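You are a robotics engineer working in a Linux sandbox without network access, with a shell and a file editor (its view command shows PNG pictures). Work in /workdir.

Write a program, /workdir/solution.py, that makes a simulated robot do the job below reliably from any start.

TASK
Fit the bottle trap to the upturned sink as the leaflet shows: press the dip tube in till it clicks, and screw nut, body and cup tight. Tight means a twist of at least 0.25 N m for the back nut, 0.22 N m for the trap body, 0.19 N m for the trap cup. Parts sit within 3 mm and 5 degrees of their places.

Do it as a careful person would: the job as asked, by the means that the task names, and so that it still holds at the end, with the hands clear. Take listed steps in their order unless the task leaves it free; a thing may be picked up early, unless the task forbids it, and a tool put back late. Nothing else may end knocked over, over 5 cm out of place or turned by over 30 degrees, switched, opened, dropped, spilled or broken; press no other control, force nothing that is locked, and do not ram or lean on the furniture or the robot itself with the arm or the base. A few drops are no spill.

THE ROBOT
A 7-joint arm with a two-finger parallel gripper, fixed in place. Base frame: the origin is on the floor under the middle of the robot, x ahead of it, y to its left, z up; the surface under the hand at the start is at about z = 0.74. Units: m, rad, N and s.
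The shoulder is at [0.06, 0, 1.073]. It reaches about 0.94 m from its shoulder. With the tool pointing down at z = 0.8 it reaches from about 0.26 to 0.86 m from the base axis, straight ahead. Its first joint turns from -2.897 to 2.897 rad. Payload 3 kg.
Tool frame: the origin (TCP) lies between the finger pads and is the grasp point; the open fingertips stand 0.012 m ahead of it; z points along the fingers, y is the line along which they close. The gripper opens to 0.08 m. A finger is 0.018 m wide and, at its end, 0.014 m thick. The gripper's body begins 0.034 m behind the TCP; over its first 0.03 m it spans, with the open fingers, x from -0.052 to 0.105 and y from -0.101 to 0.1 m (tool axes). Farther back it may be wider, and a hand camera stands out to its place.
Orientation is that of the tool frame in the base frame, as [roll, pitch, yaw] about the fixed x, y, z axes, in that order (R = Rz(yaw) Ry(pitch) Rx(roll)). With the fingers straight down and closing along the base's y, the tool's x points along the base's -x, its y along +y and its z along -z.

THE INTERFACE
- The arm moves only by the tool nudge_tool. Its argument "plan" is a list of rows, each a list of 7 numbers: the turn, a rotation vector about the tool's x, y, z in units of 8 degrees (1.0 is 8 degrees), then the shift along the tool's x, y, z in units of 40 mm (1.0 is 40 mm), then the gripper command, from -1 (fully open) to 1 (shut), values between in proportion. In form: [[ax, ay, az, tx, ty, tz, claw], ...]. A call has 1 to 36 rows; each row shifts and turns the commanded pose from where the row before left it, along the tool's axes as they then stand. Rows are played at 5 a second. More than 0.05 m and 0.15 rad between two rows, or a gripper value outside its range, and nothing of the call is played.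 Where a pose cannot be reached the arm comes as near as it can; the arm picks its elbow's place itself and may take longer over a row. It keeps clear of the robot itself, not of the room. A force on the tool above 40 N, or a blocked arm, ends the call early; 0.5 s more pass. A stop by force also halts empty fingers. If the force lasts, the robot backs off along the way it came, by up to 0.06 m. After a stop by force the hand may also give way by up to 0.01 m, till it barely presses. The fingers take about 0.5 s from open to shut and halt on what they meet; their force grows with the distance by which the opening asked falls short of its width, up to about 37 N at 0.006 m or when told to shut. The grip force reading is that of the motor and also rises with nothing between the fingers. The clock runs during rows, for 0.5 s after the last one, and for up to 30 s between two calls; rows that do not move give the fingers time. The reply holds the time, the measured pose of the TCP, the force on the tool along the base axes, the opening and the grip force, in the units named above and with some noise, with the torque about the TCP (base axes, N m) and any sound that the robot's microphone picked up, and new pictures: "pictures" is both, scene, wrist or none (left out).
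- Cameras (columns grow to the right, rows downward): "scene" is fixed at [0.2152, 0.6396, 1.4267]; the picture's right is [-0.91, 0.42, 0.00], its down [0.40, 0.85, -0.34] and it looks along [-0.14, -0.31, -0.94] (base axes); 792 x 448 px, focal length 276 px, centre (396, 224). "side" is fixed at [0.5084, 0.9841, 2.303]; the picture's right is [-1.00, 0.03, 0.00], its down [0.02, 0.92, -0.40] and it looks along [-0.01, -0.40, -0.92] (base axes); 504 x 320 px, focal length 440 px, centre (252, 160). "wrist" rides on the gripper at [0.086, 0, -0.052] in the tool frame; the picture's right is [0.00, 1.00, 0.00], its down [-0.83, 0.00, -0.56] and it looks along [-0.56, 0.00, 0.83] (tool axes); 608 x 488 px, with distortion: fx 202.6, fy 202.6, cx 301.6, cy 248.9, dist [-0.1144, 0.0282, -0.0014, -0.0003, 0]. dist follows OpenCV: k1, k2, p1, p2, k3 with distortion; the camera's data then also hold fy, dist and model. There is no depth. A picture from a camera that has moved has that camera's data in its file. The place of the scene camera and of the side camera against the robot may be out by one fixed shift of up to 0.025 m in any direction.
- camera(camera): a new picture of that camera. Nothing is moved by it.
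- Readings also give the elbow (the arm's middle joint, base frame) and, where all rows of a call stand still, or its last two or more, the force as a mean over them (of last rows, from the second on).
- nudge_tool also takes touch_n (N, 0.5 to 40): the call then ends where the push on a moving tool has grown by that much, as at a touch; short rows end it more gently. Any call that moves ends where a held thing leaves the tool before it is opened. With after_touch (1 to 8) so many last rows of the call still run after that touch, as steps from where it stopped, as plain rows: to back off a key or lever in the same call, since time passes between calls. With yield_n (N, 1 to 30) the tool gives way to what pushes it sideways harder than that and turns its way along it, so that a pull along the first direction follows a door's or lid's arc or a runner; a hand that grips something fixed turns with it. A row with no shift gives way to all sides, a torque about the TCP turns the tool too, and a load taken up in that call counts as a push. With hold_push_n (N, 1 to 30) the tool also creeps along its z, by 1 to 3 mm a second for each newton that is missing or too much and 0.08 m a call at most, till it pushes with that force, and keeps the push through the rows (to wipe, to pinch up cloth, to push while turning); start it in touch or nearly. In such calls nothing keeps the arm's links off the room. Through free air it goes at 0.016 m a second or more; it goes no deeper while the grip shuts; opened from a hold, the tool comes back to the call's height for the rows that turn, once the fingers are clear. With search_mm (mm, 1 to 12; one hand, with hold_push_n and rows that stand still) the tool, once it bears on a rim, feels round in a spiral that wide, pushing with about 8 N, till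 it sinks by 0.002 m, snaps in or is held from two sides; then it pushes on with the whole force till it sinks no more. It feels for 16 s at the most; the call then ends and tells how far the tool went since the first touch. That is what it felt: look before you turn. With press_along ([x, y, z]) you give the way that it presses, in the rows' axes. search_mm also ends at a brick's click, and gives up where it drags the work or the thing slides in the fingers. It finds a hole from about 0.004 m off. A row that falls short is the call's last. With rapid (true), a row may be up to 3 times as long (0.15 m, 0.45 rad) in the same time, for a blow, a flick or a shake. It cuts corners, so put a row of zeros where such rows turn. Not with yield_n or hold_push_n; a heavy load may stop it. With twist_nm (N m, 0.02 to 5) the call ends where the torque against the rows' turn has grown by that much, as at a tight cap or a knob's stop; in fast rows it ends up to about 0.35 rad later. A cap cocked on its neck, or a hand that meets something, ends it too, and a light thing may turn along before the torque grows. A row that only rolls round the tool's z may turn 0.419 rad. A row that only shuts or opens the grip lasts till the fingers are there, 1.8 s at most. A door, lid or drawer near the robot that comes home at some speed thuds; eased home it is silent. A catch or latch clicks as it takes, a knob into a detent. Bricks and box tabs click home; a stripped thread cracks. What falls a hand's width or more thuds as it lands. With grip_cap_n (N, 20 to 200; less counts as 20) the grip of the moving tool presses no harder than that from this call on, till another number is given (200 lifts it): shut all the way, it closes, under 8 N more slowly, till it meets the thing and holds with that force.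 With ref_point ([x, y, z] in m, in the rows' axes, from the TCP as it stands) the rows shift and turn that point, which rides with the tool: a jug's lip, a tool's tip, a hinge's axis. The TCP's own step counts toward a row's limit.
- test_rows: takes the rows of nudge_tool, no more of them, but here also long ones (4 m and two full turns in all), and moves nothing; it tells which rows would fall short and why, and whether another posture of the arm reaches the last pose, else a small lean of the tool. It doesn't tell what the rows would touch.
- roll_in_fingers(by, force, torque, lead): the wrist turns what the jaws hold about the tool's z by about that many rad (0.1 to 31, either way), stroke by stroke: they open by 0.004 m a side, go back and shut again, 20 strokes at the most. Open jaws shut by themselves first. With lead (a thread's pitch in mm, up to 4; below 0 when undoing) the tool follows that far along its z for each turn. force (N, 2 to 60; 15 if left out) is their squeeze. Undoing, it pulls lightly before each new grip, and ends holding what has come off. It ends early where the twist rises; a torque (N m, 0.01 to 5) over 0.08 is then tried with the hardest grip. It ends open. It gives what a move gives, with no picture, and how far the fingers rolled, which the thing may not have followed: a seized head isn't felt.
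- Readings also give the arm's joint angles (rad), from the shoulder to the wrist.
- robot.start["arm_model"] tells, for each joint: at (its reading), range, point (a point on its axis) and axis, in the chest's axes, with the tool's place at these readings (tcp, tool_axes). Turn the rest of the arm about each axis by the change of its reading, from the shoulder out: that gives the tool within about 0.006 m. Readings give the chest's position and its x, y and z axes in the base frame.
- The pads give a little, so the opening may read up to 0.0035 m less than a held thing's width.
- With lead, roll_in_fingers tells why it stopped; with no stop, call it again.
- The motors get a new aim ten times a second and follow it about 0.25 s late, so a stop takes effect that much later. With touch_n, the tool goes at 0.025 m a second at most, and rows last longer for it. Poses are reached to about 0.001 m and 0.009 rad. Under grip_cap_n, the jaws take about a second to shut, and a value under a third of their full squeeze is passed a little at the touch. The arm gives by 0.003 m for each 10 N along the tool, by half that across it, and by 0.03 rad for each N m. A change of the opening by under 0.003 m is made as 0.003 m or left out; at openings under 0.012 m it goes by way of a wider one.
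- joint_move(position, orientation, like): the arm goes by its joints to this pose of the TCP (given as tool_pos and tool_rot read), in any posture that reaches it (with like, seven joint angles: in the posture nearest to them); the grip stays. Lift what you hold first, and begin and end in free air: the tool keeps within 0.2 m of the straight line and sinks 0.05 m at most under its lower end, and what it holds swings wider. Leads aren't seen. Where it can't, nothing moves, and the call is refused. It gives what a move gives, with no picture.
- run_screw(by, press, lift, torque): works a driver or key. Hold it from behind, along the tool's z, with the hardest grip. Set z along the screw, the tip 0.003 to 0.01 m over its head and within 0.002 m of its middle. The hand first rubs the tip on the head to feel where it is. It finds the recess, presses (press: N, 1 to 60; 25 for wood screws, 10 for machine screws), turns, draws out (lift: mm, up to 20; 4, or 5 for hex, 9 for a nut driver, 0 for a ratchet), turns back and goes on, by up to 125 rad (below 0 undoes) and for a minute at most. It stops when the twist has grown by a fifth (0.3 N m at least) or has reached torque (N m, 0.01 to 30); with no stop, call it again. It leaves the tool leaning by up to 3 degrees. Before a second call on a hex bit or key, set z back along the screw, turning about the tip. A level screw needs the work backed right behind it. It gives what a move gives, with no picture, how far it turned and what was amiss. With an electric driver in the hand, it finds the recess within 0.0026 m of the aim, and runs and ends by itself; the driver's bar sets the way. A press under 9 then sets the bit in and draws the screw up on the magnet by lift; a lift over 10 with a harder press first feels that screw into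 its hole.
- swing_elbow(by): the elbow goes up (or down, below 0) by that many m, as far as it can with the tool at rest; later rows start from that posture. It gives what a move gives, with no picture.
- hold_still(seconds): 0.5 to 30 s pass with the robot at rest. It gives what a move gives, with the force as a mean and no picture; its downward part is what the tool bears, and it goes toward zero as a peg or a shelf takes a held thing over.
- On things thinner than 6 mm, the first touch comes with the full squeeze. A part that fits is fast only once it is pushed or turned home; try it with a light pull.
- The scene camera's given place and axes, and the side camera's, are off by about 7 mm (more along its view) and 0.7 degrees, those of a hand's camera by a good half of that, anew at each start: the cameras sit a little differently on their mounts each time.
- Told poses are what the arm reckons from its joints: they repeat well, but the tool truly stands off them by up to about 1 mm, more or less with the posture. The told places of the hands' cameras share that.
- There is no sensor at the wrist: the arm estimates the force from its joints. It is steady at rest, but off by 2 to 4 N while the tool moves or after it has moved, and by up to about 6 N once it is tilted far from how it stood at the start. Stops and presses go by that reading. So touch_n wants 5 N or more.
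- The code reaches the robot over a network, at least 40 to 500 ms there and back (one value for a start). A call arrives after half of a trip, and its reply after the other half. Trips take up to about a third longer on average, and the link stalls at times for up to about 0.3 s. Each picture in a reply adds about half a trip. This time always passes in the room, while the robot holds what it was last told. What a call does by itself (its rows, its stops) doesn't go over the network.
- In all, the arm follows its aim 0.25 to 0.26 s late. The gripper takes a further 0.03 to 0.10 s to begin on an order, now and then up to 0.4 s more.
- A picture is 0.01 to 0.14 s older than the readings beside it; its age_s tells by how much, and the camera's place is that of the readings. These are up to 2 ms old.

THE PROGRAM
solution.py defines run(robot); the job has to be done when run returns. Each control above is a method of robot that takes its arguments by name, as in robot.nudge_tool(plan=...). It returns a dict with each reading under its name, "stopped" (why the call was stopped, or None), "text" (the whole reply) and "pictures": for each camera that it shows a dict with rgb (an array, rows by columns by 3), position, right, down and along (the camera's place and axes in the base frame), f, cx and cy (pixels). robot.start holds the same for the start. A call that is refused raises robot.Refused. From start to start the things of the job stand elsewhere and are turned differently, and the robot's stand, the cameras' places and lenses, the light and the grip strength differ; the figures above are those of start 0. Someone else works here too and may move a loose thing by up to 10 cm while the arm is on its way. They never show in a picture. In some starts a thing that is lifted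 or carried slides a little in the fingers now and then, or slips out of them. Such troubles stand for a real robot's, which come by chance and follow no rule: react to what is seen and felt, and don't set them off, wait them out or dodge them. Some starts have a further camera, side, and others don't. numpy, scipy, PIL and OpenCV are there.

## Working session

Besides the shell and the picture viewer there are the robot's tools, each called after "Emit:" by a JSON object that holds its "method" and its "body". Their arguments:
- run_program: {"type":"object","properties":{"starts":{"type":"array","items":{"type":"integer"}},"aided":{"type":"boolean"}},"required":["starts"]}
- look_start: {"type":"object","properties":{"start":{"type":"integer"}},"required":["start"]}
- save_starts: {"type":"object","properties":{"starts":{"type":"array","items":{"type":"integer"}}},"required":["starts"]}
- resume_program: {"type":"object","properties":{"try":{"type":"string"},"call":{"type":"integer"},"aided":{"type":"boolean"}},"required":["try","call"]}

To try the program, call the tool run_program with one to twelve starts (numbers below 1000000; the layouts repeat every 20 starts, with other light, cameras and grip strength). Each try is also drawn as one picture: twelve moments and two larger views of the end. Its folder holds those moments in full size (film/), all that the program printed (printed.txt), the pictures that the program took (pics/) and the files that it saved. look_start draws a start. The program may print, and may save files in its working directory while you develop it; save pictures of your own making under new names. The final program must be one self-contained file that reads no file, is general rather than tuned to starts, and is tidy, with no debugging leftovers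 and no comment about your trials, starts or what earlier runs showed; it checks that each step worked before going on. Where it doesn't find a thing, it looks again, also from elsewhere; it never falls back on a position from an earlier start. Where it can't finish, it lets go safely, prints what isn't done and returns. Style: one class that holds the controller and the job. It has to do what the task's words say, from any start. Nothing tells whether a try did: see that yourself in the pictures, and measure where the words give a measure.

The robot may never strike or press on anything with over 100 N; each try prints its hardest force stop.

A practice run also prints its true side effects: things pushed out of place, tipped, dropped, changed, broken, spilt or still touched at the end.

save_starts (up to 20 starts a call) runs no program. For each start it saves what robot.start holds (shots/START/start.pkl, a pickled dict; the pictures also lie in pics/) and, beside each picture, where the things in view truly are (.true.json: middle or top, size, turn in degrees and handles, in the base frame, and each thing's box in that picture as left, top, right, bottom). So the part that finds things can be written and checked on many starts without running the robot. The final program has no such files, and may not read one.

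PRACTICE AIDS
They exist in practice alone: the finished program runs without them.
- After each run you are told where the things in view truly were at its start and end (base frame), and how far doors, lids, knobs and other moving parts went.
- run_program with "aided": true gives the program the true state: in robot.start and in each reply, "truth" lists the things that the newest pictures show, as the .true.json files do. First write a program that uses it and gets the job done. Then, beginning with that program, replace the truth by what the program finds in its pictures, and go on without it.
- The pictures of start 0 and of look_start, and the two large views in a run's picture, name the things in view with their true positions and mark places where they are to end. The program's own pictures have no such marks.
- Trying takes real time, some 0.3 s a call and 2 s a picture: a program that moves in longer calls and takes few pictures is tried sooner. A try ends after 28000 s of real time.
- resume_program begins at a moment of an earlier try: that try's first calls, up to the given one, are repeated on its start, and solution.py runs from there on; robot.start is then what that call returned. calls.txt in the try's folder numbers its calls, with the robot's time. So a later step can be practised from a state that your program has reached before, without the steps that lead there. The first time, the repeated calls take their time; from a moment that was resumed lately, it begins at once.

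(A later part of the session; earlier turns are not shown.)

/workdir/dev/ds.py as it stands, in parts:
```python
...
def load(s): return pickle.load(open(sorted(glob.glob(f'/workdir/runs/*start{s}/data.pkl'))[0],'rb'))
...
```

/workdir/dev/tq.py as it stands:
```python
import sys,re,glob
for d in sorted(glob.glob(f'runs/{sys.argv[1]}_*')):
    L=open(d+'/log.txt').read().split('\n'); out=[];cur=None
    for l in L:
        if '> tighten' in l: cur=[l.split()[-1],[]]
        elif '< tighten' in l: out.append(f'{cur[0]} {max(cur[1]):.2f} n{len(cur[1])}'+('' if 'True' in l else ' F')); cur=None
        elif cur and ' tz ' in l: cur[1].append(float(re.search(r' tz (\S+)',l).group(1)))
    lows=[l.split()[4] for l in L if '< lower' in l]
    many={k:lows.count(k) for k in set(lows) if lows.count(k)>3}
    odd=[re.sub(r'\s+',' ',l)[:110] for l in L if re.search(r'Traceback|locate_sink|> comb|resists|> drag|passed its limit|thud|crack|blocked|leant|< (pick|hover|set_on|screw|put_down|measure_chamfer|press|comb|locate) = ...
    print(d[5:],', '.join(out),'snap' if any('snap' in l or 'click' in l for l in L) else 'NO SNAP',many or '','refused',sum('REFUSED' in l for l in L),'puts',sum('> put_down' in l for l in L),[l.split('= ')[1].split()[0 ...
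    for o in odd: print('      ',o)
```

Emit:
{"method": "run_program", "body": {"starts": [98,99,100,101,102,103,104,105,106,107,108,109], "aided": false}}

```text
start 98: the program ran to its end; ended at 948 s after 464 calls; force stops 0; side effects: none; picture: runs/063_start98/film.png
truly, at the start (base frame, m): upturned steel sink middle [0.367, 0.391, 0.807], turned -38.0 degrees; rubber seal middle [0.197, 0.584, 0.762], turned -45.0 degrees; plastic washer middle [0.119, 0.662, 0.762], turned -45.0 degrees; stepped gasket middle [0.052, 0.608, 0.757], turned 111.0 degrees; back nut middle [0.129, 0.535, 0.759], turned -166.0 degrees; trap body middle [0.467, 0.129, 0.776], turned -178.0 degrees; dip tube middle [0.646, 0.264, 0.765], turned 22.0 degrees; trap cup middle [0.618, 0.169, 0.778], turned -9.0 degrees; parts board middle [0.148, 0.612, 0.75], turned -45.0 degrees; leaflet middle [0.573, 0.609, 0.873], turned -40.0 degrees
truly, at the end (base frame, m): upturned steel sink middle [0.366, 0.392, 0.807], turned -38.0 degrees; rubber seal middle [0.366, 0.392, 0.83], turned -128.0 degrees; plastic washer middle [0.366, 0.391, 0.835], turned -25.0 degrees; stepped gasket middle [0.367, 0.392, 0.872], turned 152.0 degrees; back nut middle [0.366, 0.392, 0.844], turned -21.0 degrees; trap body middle [0.369, 0.378, 0.909], turned -79.0 degrees; dip tube middle [0.366, 0.392, 0.936], turned -51.0 degrees; trap cup middle [0.366, 0.392, 0.969], turned -128.0 degrees; leaflet middle [0.573, 0.609, 0.873], turned -40.0 degrees
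seal: fitted
washer: fitted
nut: fitted
gasket: fitted
body: fitted
tube: fitted
cup: fitted
calls 464 pics 84 clock 947.7 real 1191

start 99: the program ran to its end; ended at 950 s after 458 calls; force stops 0; side effects: none; picture: runs/063_start99/film.png
truly, at the start (base frame, m): upturned steel sink middle [0.48, 0.354, 0.807], turned -42.0 degrees; rubber seal middle [0.285, 0.509, 0.762], turned -53.0 degrees; plastic washer middle [0.22, 0.597, 0.762], turned -53.0 degrees; stepped gasket middle [0.331, 0.634, 0.757], turned 119.0 degrees; back nut middle [0.249, 0.418, 0.759], turned 170.0 degrees; trap body middle [0.614, 0.239, 0.77], turned 56.0 degrees; dip tube middle [0.676, 0.182, 0.764], turned -171.0 degrees; trap cup middle [0.834, 0.074, 0.778], turned 0.0 degrees; leaflet middle [0.699, 0.518, 0.873], turned -47.0 degrees; parts board middle [0.241, 0.544, 0.75], turned -53.0 degrees; parts board middle [0.698, 0.107, 0.761], turned -48.0 degrees
truly, at the end (base frame, m): upturned steel sink middle [0.481, 0.356, 0.807], turned -40.0 degrees; rubber seal middle [0.481, 0.356, 0.83], turned -134.0 degrees; plastic washer middle [0.481, 0.356, 0.835], turned -31.0 degrees; back nut middle [0.481, 0.356, 0.844], turned -107.0 degrees; trap body middle [0.467, 0.355, 0.909], turned -176.0 degrees; trap cup middle [0.481, 0.356, 0.969], turned -117.0 degrees; leaflet middle [0.699, 0.518, 0.873], turned -47.0 degrees
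seal: fitted
washer: fitted
nut: fitted
gasket: fitted
body: fitted
tube: fitted
cup: fitted
calls 458 pics 78 clock 950.4 real 1148

start 100: the program ran to its end; ended at 1891 s after 674 calls; force stops 0; side effects: none; picture: runs/063_start100/film.png
truly, at the start (base frame, m): upturned steel sink middle [0.502, 0.364, 0.807], turned 26.0 degrees; rubber seal middle [0.338, 0.563, 0.762], turned -45.0 degrees; plastic washer middle [0.26, 0.641, 0.762], turned -45.0 degrees; stepped gasket middle [0.224, 0.548, 0.757], turned 44.0 degrees; back nut middle [0.408, 0.692, 0.756], turned -62.0 degrees; trap body middle [0.739, 0.215, 0.777], turned 6.0 degrees; dip tube middle [0.897, 0.195, 0.761], turned -46.0 degrees; trap cup middle [0.812, 0.074, 0.778], turned 148.0 degrees; parts board middle [0.742, 0.12, 0.761], turned -41.0 degrees
truly, at the end (base frame, m): upturned steel sink middle [0.503, 0.363, 0.807], turned 29.0 degrees; rubber seal middle [0.503, 0.363, 0.83], turned 49.0 degrees; plastic washer middle [0.503, 0.364, 0.835], turned -39.0 degrees; stepped gasket middle [0.504, 0.364, 0.872], turned 98.0 degrees; back nut middle [0.503, 0.363, 0.844], turned 54.0 degrees; trap body middle [0.655, 0.133, 0.794], turned -146.0 degrees; dip tube middle [0.898, 0.195, 0.761], turned -46.0 degrees; trap cup middle [0.812, 0.074, 0.778], turned 148.0 degrees; parts board middle [0.742, 0.12, 0.761], turned -41.0 degrees
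seal: fitted
washer: fitted
nut: fitted
gasket: the held thing left the tool; the commanded pose is now the measured one
gasket: fitted
body: the held thing left the tool; the commanded pose is now the measured one
body: the held thing left the tool; the commanded pose is now the measured one
body: the body is not where it was
body: the body is not to be found
body: the body is not to be found
body: the body is not to be found
Stopped: the body could not be fitted. Not done: body, tube, cup.
calls 674 pics 228 clock 1890.7 real 2414

start 101: the program ran to its end; ended at 902 s after 434 calls; force stops 0; side effects: none; picture: runs/063_start101/film.png
truly, at the start (base frame, m): upturned steel sink middle [0.382, 0.369, 0.807], turned 142.0 degrees; rubber seal middle [0.246, 0.601, 0.762], turned -46.0 degrees; plastic washer middle [0.17, 0.681, 0.762], turned -46.0 degrees; stepped gasket middle [0.12, 0.592, 0.757], turned -108.0 degrees; back nut middle [0.168, 0.794, 0.756], turned 81.0 degrees; trap body middle [0.844, 0.218, 0.771], turned 3.0 degrees; dip tube middle [0.575, 0.177, 0.765], turned 63.0 degrees; trap cup middle [0.695, 0.176, 0.778], turned 64.0 degrees; leaflet middle [0.622, 0.621, 0.873], turned -43.0 degrees
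truly, at the end (base frame, m): upturned steel sink middle [0.381, 0.37, 0.807], turned 142.0 degrees; rubber seal middle [0.38, 0.37, 0.83], turned -128.0 degrees; plastic washer middle [0.381, 0.37, 0.835], turned -25.0 degrees; back nut middle [0.381, 0.37, 0.844], turned 124.0 degrees; trap body middle [0.383, 0.356, 0.909], turned -80.0 degrees; trap cup middle [0.381, 0.37, 0.969], turned -54.0 degrees
seal: fitted
washer: fitted
nut: fitted
gasket: fitted
body: fitted
tube: fitted
cup: fitted
calls 434 pics 79 clock 902.2 real 1051

start 102: the program ran to its end; ended at 1167 s after 490 calls; force stops 0; side effects: none; picture: runs/063_start102/film.png
truly, at the start (base frame, m): upturned steel sink middle [0.371, 0.442, 0.807], turned -45.0 degrees; rubber seal middle [0.149, 0.628, 0.762], turned -51.0 degrees; plastic washer middle [0.08, 0.713, 0.762], turned -51.0 degrees; stepped gasket middle [0.205, 0.706, 0.757], turned 142.0 degrees; back nut middle [0.245, 0.611, 0.759], turned 132.0 degrees; trap body middle [0.517, 0.331, 0.772], turned -142.0 degrees; dip tube middle [0.542, 0.235, 0.764], turned -159.0 degrees; trap cup middle [0.728, 0.204, 0.778], turned -89.0 degrees; parts board middle [0.598, 0.216, 0.761], turned -45.0 degrees
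truly, at the end (base frame, m): upturned steel sink middle [0.372, 0.443, 0.807], turned -43.0 degrees; rubber seal middle [0.373, 0.442, 0.83], turned -121.0 degrees; back nut middle [0.372, 0.443, 0.844], turned -86.0 degrees; trap body middle [0.373, 0.429, 0.909], turned -87.0 degrees; trap cup middle [0.372, 0.443, 0.969], turned 150.0 degrees
seal: fitted
washer: fitted
nut: fitted
gasket: fitted
body: stopped in row 3: the held thing left the tool; the commanded pose is now the measured one
body: fitted
tube: fitted
cup: fitted
calls 490 pics 101 clock 1166.8 real 1336

start 103: the program ran to its end; ended at 948 s after 458 calls; force stops 0; side effects: none; picture: runs/063_start103/film.png
truly, at the start (base frame, m): upturned steel sink middle [0.513, 0.371, 0.807], turned -41.0 degrees; rubber seal middle [0.326, 0.552, 0.762], turned -51.0 degrees; plastic washer middle [0.257, 0.638, 0.762], turned -51.0 degrees; stepped gasket middle [0.189, 0.577, 0.757], turned -38.0 degrees; back nut middle [0.312, 0.438, 0.757], turned 35.0 degrees; trap body middle [0.936, 0.147, 0.77], turned -64.0 degrees; dip tube middle [0.647, 0.189, 0.765], turned -42.0 degrees; trap cup middle [0.821, 0.216, 0.778], turned -11.0 degrees; parts board middle [0.28, 0.586, 0.75], turned -51.0 degrees
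truly, at the end (base frame, m): upturned steel sink middle [0.515, 0.372, 0.807], turned -39.0 degrees; rubber seal middle [0.514, 0.371, 0.83], turned -129.0 degrees; plastic washer middle [0.514, 0.371, 0.835], turned -30.0 degrees; back nut middle [0.515, 0.372, 0.844], turned -107.0 degrees; trap body middle [0.512, 0.358, 0.909], turned -101.0 degrees; trap cup middle [0.515, 0.372, 0.969], turned -153.0 degrees
seal: fitted
washer: fitted
nut: fitted
gasket: the gasket is not where it was
gasket: fitted
body: fitted
tube: fitted
cup: fitted
calls 458 pics 85 clock 947.9 real 1173

start 104: the program ran to its end; ended at 894 s after 430 calls; force stops 0; side effects: none; picture: runs/063_start104/film.png
truly, at the start (base frame, m): upturned steel sink middle [0.347, 0.353, 0.807], turned 55.0 degrees; rubber seal middle [0.149, 0.583, 0.762], turned -55.0 degrees; plastic washer middle [0.086, 0.674, 0.762], turned -55.0 degrees; stepped gasket middle [0.122, 0.733, 0.757], turned 123.0 degrees; back nut middle [0.236, 0.702, 0.756], turned -76.0 degrees; trap body middle [0.501, 0.156, 0.777], turned -10.0 degrees; dip tube middle [0.613, 0.233, 0.765], turned -11.0 degrees; trap cup middle [0.692, 0.185, 0.778], turned -53.0 degrees; parts board middle [0.105, 0.62, 0.75], turned -55.0 degrees
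truly, at the end (base frame, m): upturned steel sink middle [0.349, 0.354, 0.807], turned 58.0 degrees; rubber seal middle [0.348, 0.353, 0.83], turned -113.0 degrees; back nut middle [0.349, 0.354, 0.844], turned -85.0 degrees; trap body middle [0.351, 0.341, 0.909], turned -80.0 degrees; dip tube middle [0.349, 0.354, 0.936], turned 6.0 degrees; trap cup middle [0.349, 0.354, 0.969], turned -171.0 degrees
seal: fitted
washer: fitted
nut: fitted
gasket: fitted
body: fitted
tube: fitted
cup: fitted
calls 430 pics 84 clock 893.6 real 1110

start 105: the program ran to its end; ended at 1019 s after 442 calls; force stops 0; side effects: none; picture: runs/063_start105/film.png
truly, at the start (base frame, m): upturned steel sink middle [0.455, 0.368, 0.807], turned 126.0 degrees; rubber seal middle [0.288, 0.592, 0.762], turned -44.0 degrees; plastic washer middle [0.209, 0.669, 0.762], turned -44.0 degrees; stepped gasket middle [0.162, 0.593, 0.757], turned -137.0 degrees; back nut middle [0.228, 0.788, 0.759], turned -104.0 degrees; trap body middle [0.644, 0.18, 0.777], turned 86.0 degrees; dip tube middle [0.696, 0.302, 0.765], turned -40.0 degrees; trap cup middle [0.77, 0.211, 0.778], turned -175.0 degrees; parts board middle [0.238, 0.62, 0.75], turned -44.0 degrees; leaflet middle [0.624, 0.678, 0.873], turned -31.0 degrees
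truly, at the end (base frame, m): upturned steel sink middle [0.456, 0.369, 0.807], turned 127.0 degrees; rubber seal middle [0.456, 0.369, 0.83], turned -123.0 degrees; plastic washer middle [0.455, 0.369, 0.835], turned -44.0 degrees; back nut middle [0.456, 0.369, 0.844], turned -145.0 degrees; trap body middle [0.454, 0.356, 0.909], turned -100.0 degrees; trap cup middle [0.456, 0.369, 0.969], turned 44.0 degrees
seal: fitted
washer: fitted
nut: fitted
gasket: the gasket is not where it was
gasket: fitted
body: fitted
tube: fitted
cup: fitted
calls 442 pics 86 clock 1018.6 real 1167

start 106: the program ran to its end; ended at 1089 s after 459 calls; force stops 0; side effects: none; picture: runs/063_start106/film.png
truly, at the start (base frame, m): upturned steel sink middle [0.495, 0.426, 0.807], turned 37.0 degrees; rubber seal middle [0.325, 0.63, 0.762], turned -48.0 degrees; plastic washer middle [0.251, 0.712, 0.762], turned -48.0 degrees; stepped gasket middle [0.168, 0.699, 0.757], turned 120.0 degrees; back nut middle [0.221, 0.783, 0.759], turned 131.0 degrees; trap body middle [0.648, 0.167, 0.777], turned -5.0 degrees; dip tube middle [0.885, 0.264, 0.765], turned 37.0 degrees; trap cup middle [0.774, 0.134, 0.778], turned 129.0 degrees
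truly, at the end (base frame, m): upturned steel sink middle [0.496, 0.428, 0.807], turned 37.0 degrees; rubber seal middle [0.496, 0.428, 0.83], turned -140.0 degrees; plastic washer middle [0.495, 0.427, 0.835], turned -49.0 degrees; back nut middle [0.496, 0.428, 0.844], turned -166.0 degrees; trap body middle [0.493, 0.414, 0.909], turned -100.0 degrees; trap cup middle [0.496, 0.428, 0.969], turned 9.0 degrees
seal: fitted
washer: fitted
nut: fitted
gasket: fitted
body: fitted
tube: fitted
cup: fitted
calls 459 pics 85 clock 1088.4 real 1209

start 107: the program ran to its end; ended at 902 s after 457 calls; force stops 0; side effects: none; picture: runs/063_start107/film.png
truly, at the start (base frame, m): upturned steel sink middle [0.298, 0.383, 0.807], turned -46.0 degrees; rubber seal middle [0.165, 0.65, 0.762], turned -49.0 degrees; plastic washer middle [0.093, 0.734, 0.762], turned -49.0 degrees; stepped gasket middle [0.154, 0.834, 0.757], turned -139.0 degrees; back nut middle [0.26, 0.758, 0.755], turned 59.0 degrees; trap body middle [0.537, 0.299, 0.777], turned -77.0 degrees; dip tube middle [0.774, 0.214, 0.764], turned -161.0 degrees; trap cup middle [0.687, 0.189, 0.778], turned -137.0 degrees; parts board middle [0.605, 0.214, 0.761], turned -42.0 degrees
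truly, at the end (base frame, m): upturned steel sink middle [0.299, 0.384, 0.807], turned -42.0 degrees; rubber seal middle [0.299, 0.384, 0.83], turned -125.0 degrees; back nut middle [0.299, 0.384, 0.844], turned -20.0 degrees; trap body middle [0.301, 0.37, 0.909], turned -80.0 degrees; dip tube middle [0.299, 0.384, 0.936], turned -46.0 degrees; trap cup middle [0.299, 0.384, 0.969], turned 122.0 degrees
seal: fitted
washer: fitted
nut: fitted
gasket: fitted
body: fitted
tube: fitted
cup: fitted
calls 457 pics 85 clock 901.7 real 1095

start 108: the program ran to its end; ended at 1088 s after 491 calls; force stops 0; side effects: none; picture: runs/063_start108/film.png
truly, at the start (base frame, m): upturned steel sink middle [0.473, 0.375, 0.807], turned -44.0 degrees; rubber seal middle [0.3, 0.54, 0.762], turned -47.0 degrees; plastic washer middle [0.226, 0.621, 0.762], turned -47.0 degrees; stepped gasket middle [0.183, 0.512, 0.757], turned 4.0 degrees; back nut middle [0.376, 0.654, 0.758], turned 138.0 degrees; trap body middle [0.643, 0.257, 0.771], turned 77.0 degrees; dip tube middle [0.636, 0.115, 0.765], turned 91.0 degrees; trap cup middle [0.75, 0.106, 0.778], turned 148.0 degrees
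truly, at the end (base frame, m): upturned steel sink middle [0.472, 0.375, 0.807], turned -42.0 degrees; rubber seal middle [0.472, 0.376, 0.83], turned -129.0 degrees; plastic washer middle [0.472, 0.374, 0.835], turned -43.0 degrees; stepped gasket middle [0.473, 0.376, 0.872], turned 39.0 degrees; back nut middle [0.472, 0.375, 0.844], turned -105.0 degrees; trap body middle [0.462, 0.367, 0.909], turned -141.0 degrees; dip tube middle [0.472, 0.375, 0.936], turned -51.0 degrees; trap cup middle [0.472, 0.375, 0.969], turned 28.0 degrees; leaflet middle [0.698, 0.546, 0.873], turned -41.0 degrees
seal: fitted
washer: fitted
nut: fitted
gasket: fitted
body: fitted
tube: fitted
cup: fitted
calls 491 pics 85 clock 1087.5 real 1343

start 109: the program ran to its end; ended at 929 s after 447 calls; force stops 0; side effects: none; picture: runs/063_start109/film.png
truly, at the start (base frame, m): upturned steel sink middle [0.394, 0.44, 0.807], turned -47.0 degrees; rubber seal middle [0.201, 0.597, 0.762], turned -51.0 degrees; plastic washer middle [0.132, 0.683, 0.762], turned -51.0 degrees; stepped gasket middle [0.182, 0.734, 0.757], turned 54.0 degrees; back nut middle [0.302, 0.634, 0.759], turned -71.0 degrees; trap body middle [0.513, 0.237, 0.775], turned -9.0 degrees; dip tube middle [0.648, 0.248, 0.765], turned 106.0 degrees; trap cup middle [0.767, 0.205, 0.778], turned -17.0 degrees; parts board middle [0.155, 0.63, 0.75], turned -51.0 degrees
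truly, at the end (base frame, m): upturned steel sink middle [0.393, 0.441, 0.807], turned -46.0 degrees; rubber seal middle [0.393, 0.44, 0.83], turned -114.0 degrees; back nut middle [0.393, 0.441, 0.844], turned -87.0 degrees; trap body middle [0.383, 0.432, 0.909], turned -139.0 degrees; trap cup middle [0.393, 0.441, 0.969], turned -138.0 degrees; leaflet middle [0.578, 0.657, 0.873], turned -43.0 degrees
seal: fitted
washer: fitted
nut: fitted
gasket: fitted
body: fitted
tube: fitted
cup: fitted
calls 447 pics 85 clock 928.8 real 1110
```

```bash
cd /workdir && python dev/tq.py 063 | cut -c1-200 | grep -v "^      " ; grep -n -v "^\[[0-9]* [0-9]*s\] *\. " runs/063_start100/log.txt | sed -n '/> install body/,$p' | cut -c1-190 | head -90
```

```text
063_start100 nut 0.94 n3 NO SNAP  refused 1 puts 5 []
063_start101 nut 0.69 n4, body 0.67 n26, cup 0.91 n4 snap  refused 0 puts 1 ['1.171']
063_start102 nut -0.02 n8 F, nut 0.58 n6, body 0.65 n8, cup 0.99 n10 snap  refused 0 puts 3 ['1.051']
063_start103 nut 0.79 n4, body 0.69 n18, cup -0.09 n8 F, cup 0.02 n8 F, cup 1.01 n5 snap  refused 0 puts 1 ['1.250']
063_start104 nut 0.74 n4, body 1.07 n18, cup 0.89 n8 snap  refused 1 puts 2 ['0.090', '1.353']
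063_start105 nut 0.76 n4, body 0.54 n20, cup 0.77 n13 snap  refused 0 puts 1 ['1.091']
063_start106 nut 0.62 n4, body 0.82 n22, cup 0.82 n9 snap  refused 0 puts 2 ['-0.048', '1.369']
063_start107 nut 0.61 n3, body 0.77 n20, cup 0.73 n4 snap {'209.500': 5} refused 0 puts 2 ['0.013', '1.210']
063_start108 nut 0.75 n3, body 0.70 n42 F, body 0.80 n15, cup 0.66 n9 snap  refused 0 puts 2 ['0.110', '1.110']
063_start109 nut 0.69 n5, body 0.53 n15, cup 0.90 n10 snap  refused 1 puts 2 ['0.025', '1.015']
063_start98 nut 0.03 n8 F, nut 0.64 n7, body 0.36 n21 F, body 0.79 n3, cup 1.11 n3 snap  refused 0 puts 2 ['0.003', '1.173']
063_start99 nut 0.62 n5, body 0.81 n10, cup 1.02 n6 snap {'149.000': 16} refused 0 puts 1 ['1.070']
459:[261 510s]  > install body
460:[261 510s]    > fetch body
461:[261 510s]      > locate body
462:[261 510s]        > look_closely body [738.4 214.  777. ]
467:[265 517s]          < match body = [0.716,[720.4 260.4 778.8]]  (3s)
468:[265 517s]        < look_closely = [0.716,[720.4 260.4 778.8]]  (9s)
469:[265 517s]      < locate = None body at [738.5 214.  778.5] tilt 88.9 (9s)
470:[265 517s]      < plan_grasp body = None  (0s)
471:[265 517s]      < plan_grasp body = plan(cost 0.1 slant 58 h 99 op 62 skew 0)  (0s)
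472:[265 517s]      > pick body plan(cost 0.1 slant 58 h 99 op 62 skew 0)
482:[274 532s]        < check_load view = None body at [737.9 213.8 818. ] tilt 88.9 load [84.5  0.3 52.9] axis [-84.8  -0.7 -53. ] (1s)
484:[275 534s]      < pick = None  (14s)
485:[275 534s]      > put_down
486:[275 534s]        < plan_rest = [[664.6 123.9 851.7],0]  (0s)
487:[275 534s]        REFUSED joint_move it found no way there; nothing moved
493:[280 543s]        < check_load view = None body at [653.1 130.  830.3] tilt 0.1 load [84.4  0.4 52.9] axis [-84.8  -0.9 -53. ] (0s)
500:[286 552s]      < put_down = None  (18s)
501:[286 552s]      > locate body
502:[286 552s]        > look_closely body [653.3 130.9 801.6]
509:[292 561s]          < match body = [0.680,[665.5 125.6 752.5]]  (2s)
510:[292 561s]        < look_closely = [0.680,[665.5 125.6 752.4]]  (8s)
511:[292 561s]      < locate = None body at [653.6 131.9 800. ] tilt 0.0 (8s)
512:[292 561s]      < plan_grasp body = plan(cost 0.1 slant 0 h 98 op 62 skew 0)  (0s)
513:[292 561s]      > pick body plan(cost 0.1 slant 0 h 98 op 62 skew 0)
522:[300 577s]        < check_load view = None body at [653.6 132.3 839.9] tilt 0.3 load [-0.6 -0.  97.6] axis [   0.     0.1 -100. ] (0s)
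523:[300 577s]      < pick = None  (10s)
524:[300 577s]    < fetch = None  (59s)
525:[300 577s]    > set_on body
526:[300 577s]      > hover body
528:[301 580s]      < hover = RAISED RuntimeError('the held thing left the tool; the commanded pose is now the measured one')  (2s)
529:[301 580s]    < set_on = RAISED RuntimeError('the held thing left the tool; the commanded pose is now the measured one')  (2s)
530:[301 580s]    > let_go
533:[303 583s]    < let_go = None  (1s)
534:[303 583s]    > fetch body
535:[303 583s]      > locate body
536:[303 583s]        > look_closely body [598.1 245.3 788.1]
541:[307 589s]          < match body = [0.119,[623.4 246.5 838.6]]  (2s)
542:[307 589s]        < look_closely = [0.119,[623.4 246.5 838.6]]  (6s)
547:[311 597s]        < match body = [0.518,[669.1 168.6 779.7]]  (2s)
548:[311 597s]        < match body = [0.136,[351.8 475.2 844.3]]  (2s)
549:[311 597s]        < match body = [0.231,[574.8 128.8 775.3]]  (2s)
550:[311 597s]        < match body = [0.168,[702.5 231.6 754.9]]  (2s)
551:[311 597s]        < match body = [0.064,[784.8  88.1 779.8]]  (2s)
552:[311 597s]        < match body = [0.175,[806.3  76.6 752.8]]  (2s)
553:[311 597s]        < match body = [0.120,[552.3  96.  766.9]]  (2s)
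554:[311 597s]        < match body = [0.094,[574.1 411.1 854.2]]  (2s)
555:[311 597s]        < match body = [0.178,[497.7 340.8 923.4]]  (2s)
556:[311 597s]        < match body = [0.168,[504.3 339.7 920.8]]  (2s)
557:[311 597s]        < match body = [0.213,[505.3 339.2 830.7]]  (2s)
558:[311 597s]        < match body = [0.019,[672.2 366.1 773.8]]  (2s)
559:[311 597s]        < match body = [0.022,[584.  193.7 770.5]]  (2s)
560:[311 597s]        < match body = [0.114,[627.6 243.4 837.3]]  (2s)
561:[311 597s]        < match body = [0.121,[630.3 246.5 839.5]]  (2s)
562:[311 597s]        > look_closely body [716.  151.9 777.6]
567:[315 633s]          < match body = [0.688,[669.1 167.6 778.9]]  (2s)
568:[315 633s]        < look_closely = [0.689,[669.1 167.6 778.9]]  (16s)
569:[315 633s]      < locate = None body at [716.1 151.  778.6] tilt 88.2 (60s)
570:[315 633s]      < plan_grasp body = None  (0s)
571:[315 633s]      < plan_grasp body = None  (0s)
572:[315 633s]      < plan_grasp body = plan(cost 0.4 slant 90 h 10 op 71 skew 0)  (0s)
573:[315 633s]      > pick body plan(cost 0.4 slant 90 h 10 op 71 skew 0)
583:[324 652s]        < check_load view = None body at [715.1 150.7 818.2] tilt 88.3 load [-10.5  -0.6   0.2] axis [100.    1.2   0. ] (0s)
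585:[325 653s]      < pick = None  (13s)
586:[325 653s]      > put_down
587:[325 653s]        < plan_rest = [[692.6 124.8 780.2],0]  (0s)
590:[327 658s]        < check_load view = None body at [653.  130.8 810.2] tilt 89.9 load [-10.4  -0.4   0.3] axis [100.    0.9   0. ] (1s)
597:[333 667s]      < put_down = None  (14s)
598:[333 667s]      > locate body
599:[333 667s]        > look_closely body [653.1 130.5 781.1]
605:[338 674s]          < match body = [0.634,[702.6 132.7 778.6]]  (2s)
606:[338 674s]        < look_closely = [0.635,[702.6 132.6 778.6]]  (7s)
607:[338 674s]      < locate = None body at [653.1 137.4 778.1] tilt 89.0 (7s)
608:[338 674s]      < plan_grasp body = None  (0s)
609:[338 674s]      < plan_grasp body = plan(cost 0.6 slant 58 h 99 op 62 skew 0)  (0s)
610:[338 674s]      > pick body plan(cost 0.6 slant 58 h 99 op 62 skew 0)
620:[347 692s]        < check_load view = None body at [652.9 137.1 818.5] tilt 89.0 load [84.4 -0.2 52.8] axis [-84.8   0.4 -53. ] (0s)
621:[347 692s]      < pick = None  (11s)
622:[347 692s]      > put_down
623:[347 692s]        < plan_rest = [[640.3 132.1 851.6],0]  (0s)
627:[350 700s]        < check_load view = None body at [653.5 130.2 829.7] tilt 0.2 load [84.6 -0.5 52.8] axis [-84.8   1.  -53. ] (0s)
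634:[356 709s]      < put_down = None  (17s)
635:[356 709s]      > locate body
636:[356 709s]        > look_closely body [653.4 130.2 800.7]
643:[362 719s]          < match body = [0.685,[639.8 133.4 752.1]]  (2s)
644:[362 719s]        < look_closely = [0.685,[639.8 133.4 752.1]]  (8s)
645:[362 719s]      < locate = None body at [652.7 130.8 800. ] tilt 0.0 (8s)
646:[362 719s]      < plan_grasp body = plan(cost 0.2 slant 0 h 98 op 62 skew 0)  (1s)
647:[362 719s]      > pick body plan(cost 0.2 slant 0 h 98 op 62 skew 0)
656:[370 734s]        < check_load view = None body at [652.5 129.6 839.6] tilt 0.3 load [-0.6  0.2 98. ] axis [   0.   -0. -100.] (1s)
657:[370 734s]      < pick = None  (9s)
```

View /workdir/runs/063_start100/film.png

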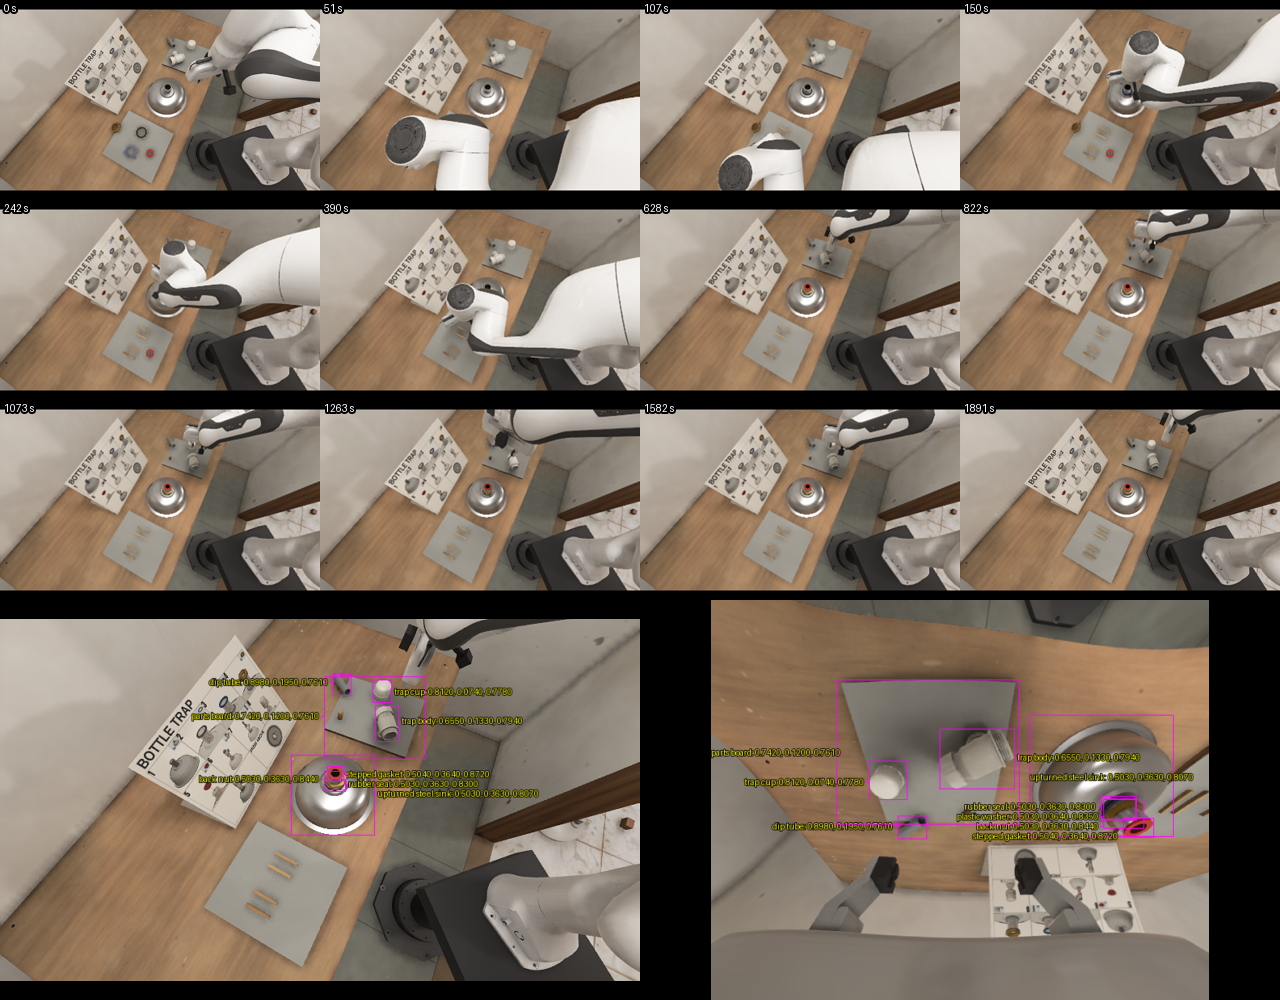

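```bash
cd /workdir && cat src/40_finding.py
```

```text
    # ------------------------------------------------------------------ finding things

    def chart(self, views, centre, half, height):
        """The pictures' tints laid onto a level plane around a centre, known things left out."""
        line = np.arange(-half, half, 3 * MM)
        cells = np.stack(np.broadcast_arrays(centre[0] + line, centre[1] + line[:, None], height), -1)
        total, count = np.zeros(cells.shape, np.float32), np.zeros(cells.shape[:2], np.float32)
        for view in views:
            free = np.ones(view.tint.shape[:2], np.float32)
            for name in self.others(*BOARDS):
                skin = place(self.things[name], self.shapes[name].skin[::3])
                skin = skin[local(view.tool @ self.mount, skin)[:, 2] > 0.02]
                if len(skin):
                    outline = np.clip(self.project(view, skin), -300, 900).astype(np.int32)
                    cv2.fillConvexPoly(free, cv2.convexHull(outline), 0)
            uv = self.project(view, cells)
            weight = sample(free, uv) * self.in_sight(view, cells)
            weight /= (np.linalg.norm(cells - (view.tool @ self.mount)[:3, 3], axis=-1) / 0.3) ** 6
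            total += sample(view.tint, uv) * weight[..., None]
            count += weight
        return cells, total / np.maximum(count, 1e-9)[..., None], count > 1e-9

    @staticmethod
    def likeness(name, tint):
        usual, spread, _ = LOOKS[name]
        return np.exp(-0.5 * (((tint - usual) / spread) ** 2).sum(-1))

    def patches(self, name, views, centre, half):
        """Places that have the colour of a thing, the likeliest first."""
        height = TABLE + 134 * MM if name == 'sink' else BOARD + min(self.shapes[name].centre[2], 20 * MM)
        cells, tint, seen = self.chart(views, centre, half, height)
        if name != 'sink':
            grey = np.clip(tint[..., 0] * 60 + 128, 0, 255).astype(np.uint8)
            tint[..., 0] -= (cv2.medianBlur(grey, 51) - 128.0) / 60
            seen &= self.inland(cells) > -0.01
        if name == 'tube':
            on_wood = self.gap(cells * (X + Y) + TABLE * Z, BOARDS, 0.02, -1) > 0.012
            tint[on_wood, 0] = (tint[on_wood, 0] + LOOKS[name][0][0]) / 2
        like, size = self.likeness(name, tint) * seen, LOOKS[name][2] / 3
        like = ndimage.gaussian_filter(like, 0.8 * size) - 0.7 * ndimage.gaussian_filter(like, 2.2 * size)
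        peaks = (like == ndimage.maximum_filter(like, 15)) & (like > 0.02)
        return cells[peaks][np.argsort(-like[peaks])]

    @staticmethod
    def attitudes(name):
        """The ways in which a part may be turned at rest, in groups."""
        def spun(R, count, span=2 * np.pi):
            return [turn(Z * span * k / count) @ R for k in range(count)]

        def leaning(ways, *angles):
            return [turn(heading(k * np.pi / 6) * angle * DEG) @ R for angle in angles for k in range(12) for R in ways]

        upright, flipped, lying = np.eye(3), turn(np.pi * X), turn(np.pi / 2 * X)
        if name == 'nut':
            level = [spun(R, 3, np.pi / 3) for R in (upright, flipped)]
            return [ways + leaning(ways, 20) for ways in level] + [leaning(level[0][::2], 50, 75, 102, 130)]
        if name == 'gasket':
            return [[R] + leaning([R], 22) for R in (upright, flipped)] + [leaning([upright], 50, 75, 105, 130)]
        if name == 'body':
            return [spun(lying, 30) + spun(lying.T, 30), spun(upright, 18) + spun(flipped, 12)]
        if name == 'tube':
            return [spun(lying, 24, np.pi) + [upright], leaning([upright], 78, 60)]
        if name == 'cup':
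            return [[R] + leaning([R], 12) for R in (upright, flipped)] + [spun(lying, 18)]
        return [[upright] + leaning([upright], 15), leaning([upright], 35, 55, 75)]

    def resting(self, name, R, spot):
        """The pose of a thing that is turned by R and let down at a spot onto the table, a board or the sink."""
        shape = self.shapes[name]
        T = pose(spot * [1, 1, 0] - R @ shape.centre * [1, 1, 0], R)
        skin = place(T, shape.skin[::3])
        support = np.full(len(skin), TABLE)
        for board in BOARDS:
            support[(np.abs(local(self.things[board], skin)[:, :2]) < (0.128, 0.143)).all(1)] = BOARD
        if np.linalg.norm((spot - self.axis())[:2]) < 0.1:
            radii, heights = np.array(OUTLINES['sink'][10:2:-1]).T * MM
            support = TABLE + np.interp(np.linalg.norm((skin - self.axis())[:, :2], axis=1), radii, heights)
        return shifted(T, Z * (support - skin[:, 2]).max())

    def sweep(self, name, views, guesses, shifts, hiders=()):
        """Tries each guessed pose at all shifts and returns them at their best places, the best first."""
        found = []
        for T in guesses:
            total = np.zeros(len(shifts))
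            for view in views:
                points, tangents, _, count = self.contour(view, name, T, hiders)
                some = np.linspace(0, len(points) - 1, min(len(points), 70)).astype(int)
                if len(points) > max(0.12 * count, 10):
                    _, normals = self.trace(view, points[some], tangents[some])
                    uv = self.project(view, points[some] + shifts[:, None])
                    total += self.agreement(view.haze, uv, normals).mean(1)
            found.append((total.max(), shifted(T, shifts[total.argmax()])))
        return [T for _, T in sorted(found, key=lambda item: -item[0])]

    def colour_share(self, name, T, views, hiders=()):
        """How much of a part's visible skin has the part's tint."""
        shape, shares = self.shapes[name], [0.0]
        skin = shape.skin[::max(len(shape.skin) // 300, 1)]
        for view in views:
            sight = unit(local(T, (view.tool @ self.mount)[:3, 3]) - skin)
            rays = skin[:, None] + sight[:, None] * np.geomspace(1.5 * MM, 2 * shape.radius, 16)[:, None]
            points = place(T, skin[shape.distance(rays).min(1) > 0.5 * MM])
            points = points[self.in_sight(view, points) & self.unhidden(view, points, hiders)]
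            if len(points) > 10:
                off = (sample(view.tint, self.project(view, points)) - LOOKS[name][0]) / LOOKS[name][1]
                shares.append(np.mean(np.linalg.norm(off * [0.5, 1, 1], axis=1) < 2))
        return max(shares)

    def merit(self, name, T, views, showing=0.75):
        """How well a part at pose T explains the pictures, by edges and colour, and fits among the other things."""
        others = self.others(name, self.held)
        sunk = -self.gap(place(T, self.shapes[name].skin[::5]), others, 0).min()
        return (self.score(name, T, views, others, showing) * min(self.colour_share(name, T, views, others) / 0.6, 1)
                * np.interp(sunk, (4 * MM, 12 * MM), (1, 0.3)))

    def match(self, name, views, spot, half):
        """The best pose of a loose part near a spot, with its merit."""
        guesses = [self.things[name]] if name in self.things else []
        for group in self.attitudes(name):
            at_rest = [self.resting(name, R, spot) for R in group]
            guesses += self.sweep(name, views, at_rest, level_grid(half, 3 * MM))[:3]
        poses = [self.fit(name, T, views, [6 * MM] * 3 + [0.2] * 3, self.others(name, *BOARDS)) for T in guesses]
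        return max(((self.merit(name, T, views), T) for T in poses),
                   key=lambda item: item[0] * self.snugness(name, item[1], views, self.others(name, self.held)))

    def candidates(self, name, views, centre, half):
        """Poses that a loose part may have anywhere in a region, with their merits, the best first."""
        long, found = name in ('body', 'tube'), []
        spots = self.patches(name, views, centre, half)
        spots = spots[(self.inland(spots) > -0.02) & (self.safety(spots) > -0.08)]
        spots = [(spot, 36 if long else 18) for spot in spots[:12 if long else 5]]
        by_sink = [(self.axis() + radius * MM * heading(2 * np.pi * k / count), reach)
                   for radius, count, reach in ((62, 8, 24), (150, 12, 39)) for k in range(count)]
        for spot, reach in spots + [item for item in by_sink if np.linalg.norm((item[0] - centre)[:2]) < 0.7 * half]:
            merit, T = self.match(name, views, spot, reach * MM)
            if self.inland(place(T, self.shapes[name].centre)) > -0.02:
                found.append((merit, T))
                if merit > SURE[name] + 0.22:
                    break
        return sorted(found, key=lambda item: -item[0])

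    def seek(self, name, views, centre, half):
        return next(iter(self.candidates(name, views, centre, half)), (0, None))

    def spot_sink(self, view):
        """The sink's best pose in one picture of the table, found by its dark bore, with its score."""
        best = (0, None)
        for spot in self.patches('sink', [view], view.tool[:3, 3], 0.6)[:8]:
            T = self.sweep('sink', [view], [pose([*spot[:2], TABLE])], level_grid(15 * MM, 3 * MM))[0]
            T = self.fit('sink', T, [view], SLIDING)
            best = max(best, (self.score('sink', T, [view]), T), key=lambda item: item[0])
        return best

    def spot_furniture(self, views):
        """Finds the boards on both sides of the sink, tells them apart by the rails on one, and finds the leaflet."""
        sink, found = self.things['sink'][:3, 3], []
        row = bearing(sink) - np.pi / 2
        for shape, side in (('board', np.pi), ('board', 0), ('leaflet', np.pi / 2)):
            beside = sink + 0.33 * heading(row + side)
            guesses = [pose(beside, turn(Z * (row + yaw * DEG))) for yaw in range(-36, 37, 4)]
            poses = [self.fit(shape, T, views, SWIVELLING, ['sink'])
                     for T in self.sweep(shape, views, guesses, level_grid(0.16, 8 * MM))[:6]]
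            found.append(max(poses, key=lambda T: self.score(shape, T, views, ['sink'])))
        self.things['leaflet'] = found.pop()
        self.things.update(zip(BOARDS, sorted(found, key=lambda T: -self.score('rails', T, views, ['sink']))))

    def spot_table(self, views):
        """Finds the places that show nothing but wood, and from them and the boards the table's edge."""
        cells, tint, seen = self.chart(views, self.axis(), 0.78, TABLE)
        wood = ndimage.binary_closing(seen & (tint[..., 1] - tint[..., 2] > 0.2), iterations=2)
        self.bare_wood = cells[::4, ::4][ndimage.distance_transform_edt(wood)[::4, ::4] * 3 * MM > 0.04]
        inner = [self.bare_wood] + [place(self.things[board], level_grid(0.09, 0.18)) for board in BOARDS]
        self.table_edge = ConvexHull(np.concatenate(inner)[:, :2]).equations - [0, 0, 0.04]

    def inland(self, points):
        """How far places lie within the table's edge."""
        return -(points[..., :2] @ self.table_edge[:, :2].T + self.table_edge[:, 2]).max(-1)

    def safety(self, points):
        """How far, up to 0.2 m, a part may roll from places before it is off the table or out of reach."""
        away = np.linalg.norm((points - self.joint_points[0])[..., :2], axis=-1)
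        return np.minimum(self.inland(points), REACH - away).clip(max=0.2)
```

```bash
cd /workdir && grep -n -v "^\[[0-9]* [0-9]*s\] *\. " runs/063_start100/log.txt | sed -n '/^657:/,$p' | grep -v "match body" | cut -c1-170 | head -40; python - <<'E'
import pickle,glob
for p in sorted(glob.glob('/workdir/runs/063_start100/m???.pkl')):
    m=pickle.load(open(p,'rb'))
    if 370<=m['call']<=430: print(p[-7:-4],m['call'],end=' | ')
E
```

```text
657:[370 734s]      < pick = None  (9s)
658:[370 734s]    < fetch = None  (141s)
659:[370 734s]    > set_on body
660:[370 734s]      > hover body
662:[371 736s]      < hover = RAISED RuntimeError('the held thing left the tool; the commanded pose is now the measured one')  (2s)
663:[371 736s]    < set_on = RAISED RuntimeError('the held thing left the tool; the commanded pose is now the measured one')  (2s)
664:[371 736s]    > let_go
667:[373 739s]    < let_go = None  (2s)
668:[373 739s]    > fetch body
669:[373 739s]      > locate body
670:[373 739s]        > look_closely body [649.6 146.1 800.1]
676:[377 745s]        < look_closely = [0.127,[656.5 146.2 848.8]]  (7s)
691:[381 753s]        > look_closely body [720.7 146.5 797.4]
697:[385 782s]        < look_closely = [0.283,[668.5 144.8 794. ]]  (14s)
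698:[385 782s]        > look_closely body [702.  166.1 793.7]
704:[389 790s]        < look_closely = [0.355,[667.  147.8 798.5]]  (8s)
705:[389 790s]        > look_closely body [604.9  99.2 780.7]
711:[393 798s]        < look_closely = [0.155,[644.   68.4 789.2]]  (9s)
722:[397 807s]        > look_closely body [716.2 156.6 796.2]
728:[401 826s]        < look_closely = [0.264,[717.6 166.4 750.9]]  (11s)
729:[401 826s]        > look_closely body [711.  169.1 797.8]
735:[405 834s]        < look_closely = [0.331,[666.3 147.7 799.2]]  (7s)
774:[413 864s]        > look_closely body [662.6 170.3 801.3]
780:[417 901s]        < look_closely = [0.161,[689.5 157.  758.4]]  (17s)
781:[417 901s]      < locate = None body at [716.5 151.5 794.5] tilt 90.7 (224s)
782:[417 901s]      < plan_grasp body = None  (0s)
783:[417 901s]      < plan_grasp body = None  (0s)
784:[417 901s]      < plan_grasp body = plan(cost 0.4 slant 90 h 93 op 62 skew 0)  (0s)
785:[417 901s]      > pick body plan(cost 0.4 slant 90 h 93 op 62 skew 0)
790:[421 908s]      < pick = RAISED RuntimeError('the body is not where it was')  (4s)
791:[421 908s]    < fetch = RAISED RuntimeError('the body is not where it was')  (228s)
792:[421 908s]    > let_go
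795:[423 911s]    < let_go = None  (1s)
796:[423 911s]    > fetch body
797:[423 911s]      > locate body
798:[423 911s]        > look_closely body [716.5 151.5 794.5]
804:[427 917s]        < look_closely = [0.485,[665.3 146.4 808. ]]  (7s)
805:[427 917s]      < locate = None body at [714.8 148.8 803.4] tilt 90.1 (7s)
806:[427 917s]      < plan_grasp body = None  (0s)
807:[427 917s]      < plan_grasp body = None  (0s)
090 370 | 091 375 | 092 377 | 093 379 | 094 381 | 095 383 | 096 385 | 097 387 | 098 389 | 099 391 | 100 393 | 101 395 | 102 397 | 103 399 | 104 401 | 105 403 | 106 405 | 107 407 | 108 409 | 109 411 | 110 413 | 111 415 | 112 417 | 113 421 | 114 425 | 115 427 | 
```

```bash
cd /workdir && grep -n -v "^\[[0-9]* [0-9]*s\] *\. " runs/063_start100/log.txt | sed -n '/^807:/,$p' | grep -v "match body" | cut -c1-170 | head -32; python - <<'E'
import cv2,pickle,glob,numpy as np
ims=[]
ns=[97,98,114,115]
for p in sorted(glob.glob('/workdir/runs/063_start100/m???.pkl')):
    m=pickle.load(open(p,'rb'))
    if 430<m['call']<=475: print(p[-7:-4],m['call'],end=' | ')
for n in (97,98,114,115,116,117,118,119,120,121,122,123):
    im=cv2.imread(f'/workdir/runs/063_start100/v{n:03d}.jpg')[60:360,154:454]
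    im=cv2.resize(im,(390,390),interpolation=cv2.INTER_CUBIC); cv2.putText(im,str(n),(3,16),0,0.55,(0,255,255),2); ims.append(im)
cv2.imwrite('/workdir/dev/m100.png',np.vstack([np.hstack(ims[i:i+4]) for i in range(0,12,4)]))
E
```

```text
807:[427 917s]      < plan_grasp body = None  (0s)
808:[427 917s]      < plan_grasp body = plan(cost 0.3 slant 90 h 10 op 71 skew 0)  (0s)
809:[427 917s]      > pick body plan(cost 0.3 slant 90 h 10 op 71 skew 0)
819:[436 933s]        < check_load view = None body at [715.2 148.5 842.5] tilt 90.2 load [10.3  0.   0.7] axis [-100.   -0.   -0.] (0s)
821:[437 934s]      < pick = None  (11s)
822:[437 934s]      > put_down
823:[437 934s]        < plan_rest = [[693.  124.3 780.5],0]  (0s)
827:[440 942s]        < check_load view = None body at [654.1 130.3 810.6] tilt 89.7 load [10.2  0.1  0.7] axis [-100.    -0.3   -0. ] (0s)
833:[445 948s]      < put_down = None  (13s)
834:[445 948s]      > locate body
835:[445 948s]        > look_closely body [653.7 130.  809.4]
842:[450 957s]        < look_closely = [0.232,[701.8 122.8 783. ]]  (8s)
856:[454 965s]        > look_closely body [651.5 123.6 792.7]
862:[458 989s]        < look_closely = [0.235,[614.1 134.3 781.8]]  (12s)
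872:[462 997s]        > look_closely body [658.7 141.4 791.5]
878:[466 1013s]        < look_closely = [0.258,[651.6 130.8 752.2]]  (9s)
919:[474 1041s]        > look_closely body [684.4 112.2 779.9]
925:[478 1078s]        < look_closely = [0.250,[705.8 111.  781.8]]  (15s)
926:[478 1078s]        > look_closely body [622.2 165.  800.6]
932:[482 1085s]        < look_closely = [0.158,[643.7 134.5 746.2]]  (6s)
933:[482 1085s]        > look_closely body [604.7 124.5 782.4]
939:[486 1093s]        < look_closely = [0.195,[637.1 133.7 752.9]]  (6s)
960:[492 1105s]        > look_closely body [654.  132.7 781.2]
966:[496 1142s]        < look_closely = [0.254,[613.1 135.9 785.6]]  (15s)
967:[496 1142s]        > look_closely body [597.   93.5 789. ]
973:[500 1150s]        < look_closely = [0.150,[564.8 135.  777.5]]  (7s)
991:[506 1163s]        > look_closely body [635.2 132.1 799.2]
997:[510 1200s]        < look_closely = [0.217,[702.3 108.7 781.5]]  (16s)
998:[510 1200s]        > look_closely body [735.6 -22.5 788.5]
1004:[514 1209s]        < look_closely = [0.138,[765.1  27.3 788.3]]  (7s)
1062:[526 1264s]        > look_closely body [630.6 132.  800.3]
1068:[530 1300s]        < look_closely = [0.204,[641.9 135.9 750.7]]  (17s)
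116 431 | 117 436 | 118 440 | 119 448 | 120 450 | 121 452 | 122 454 | 123 456 | 124 458 | 125 460 | 126 462 | 127 464 | 128 466 | 129 468 | 130 470 | 131 472 | 132 474 | 
```

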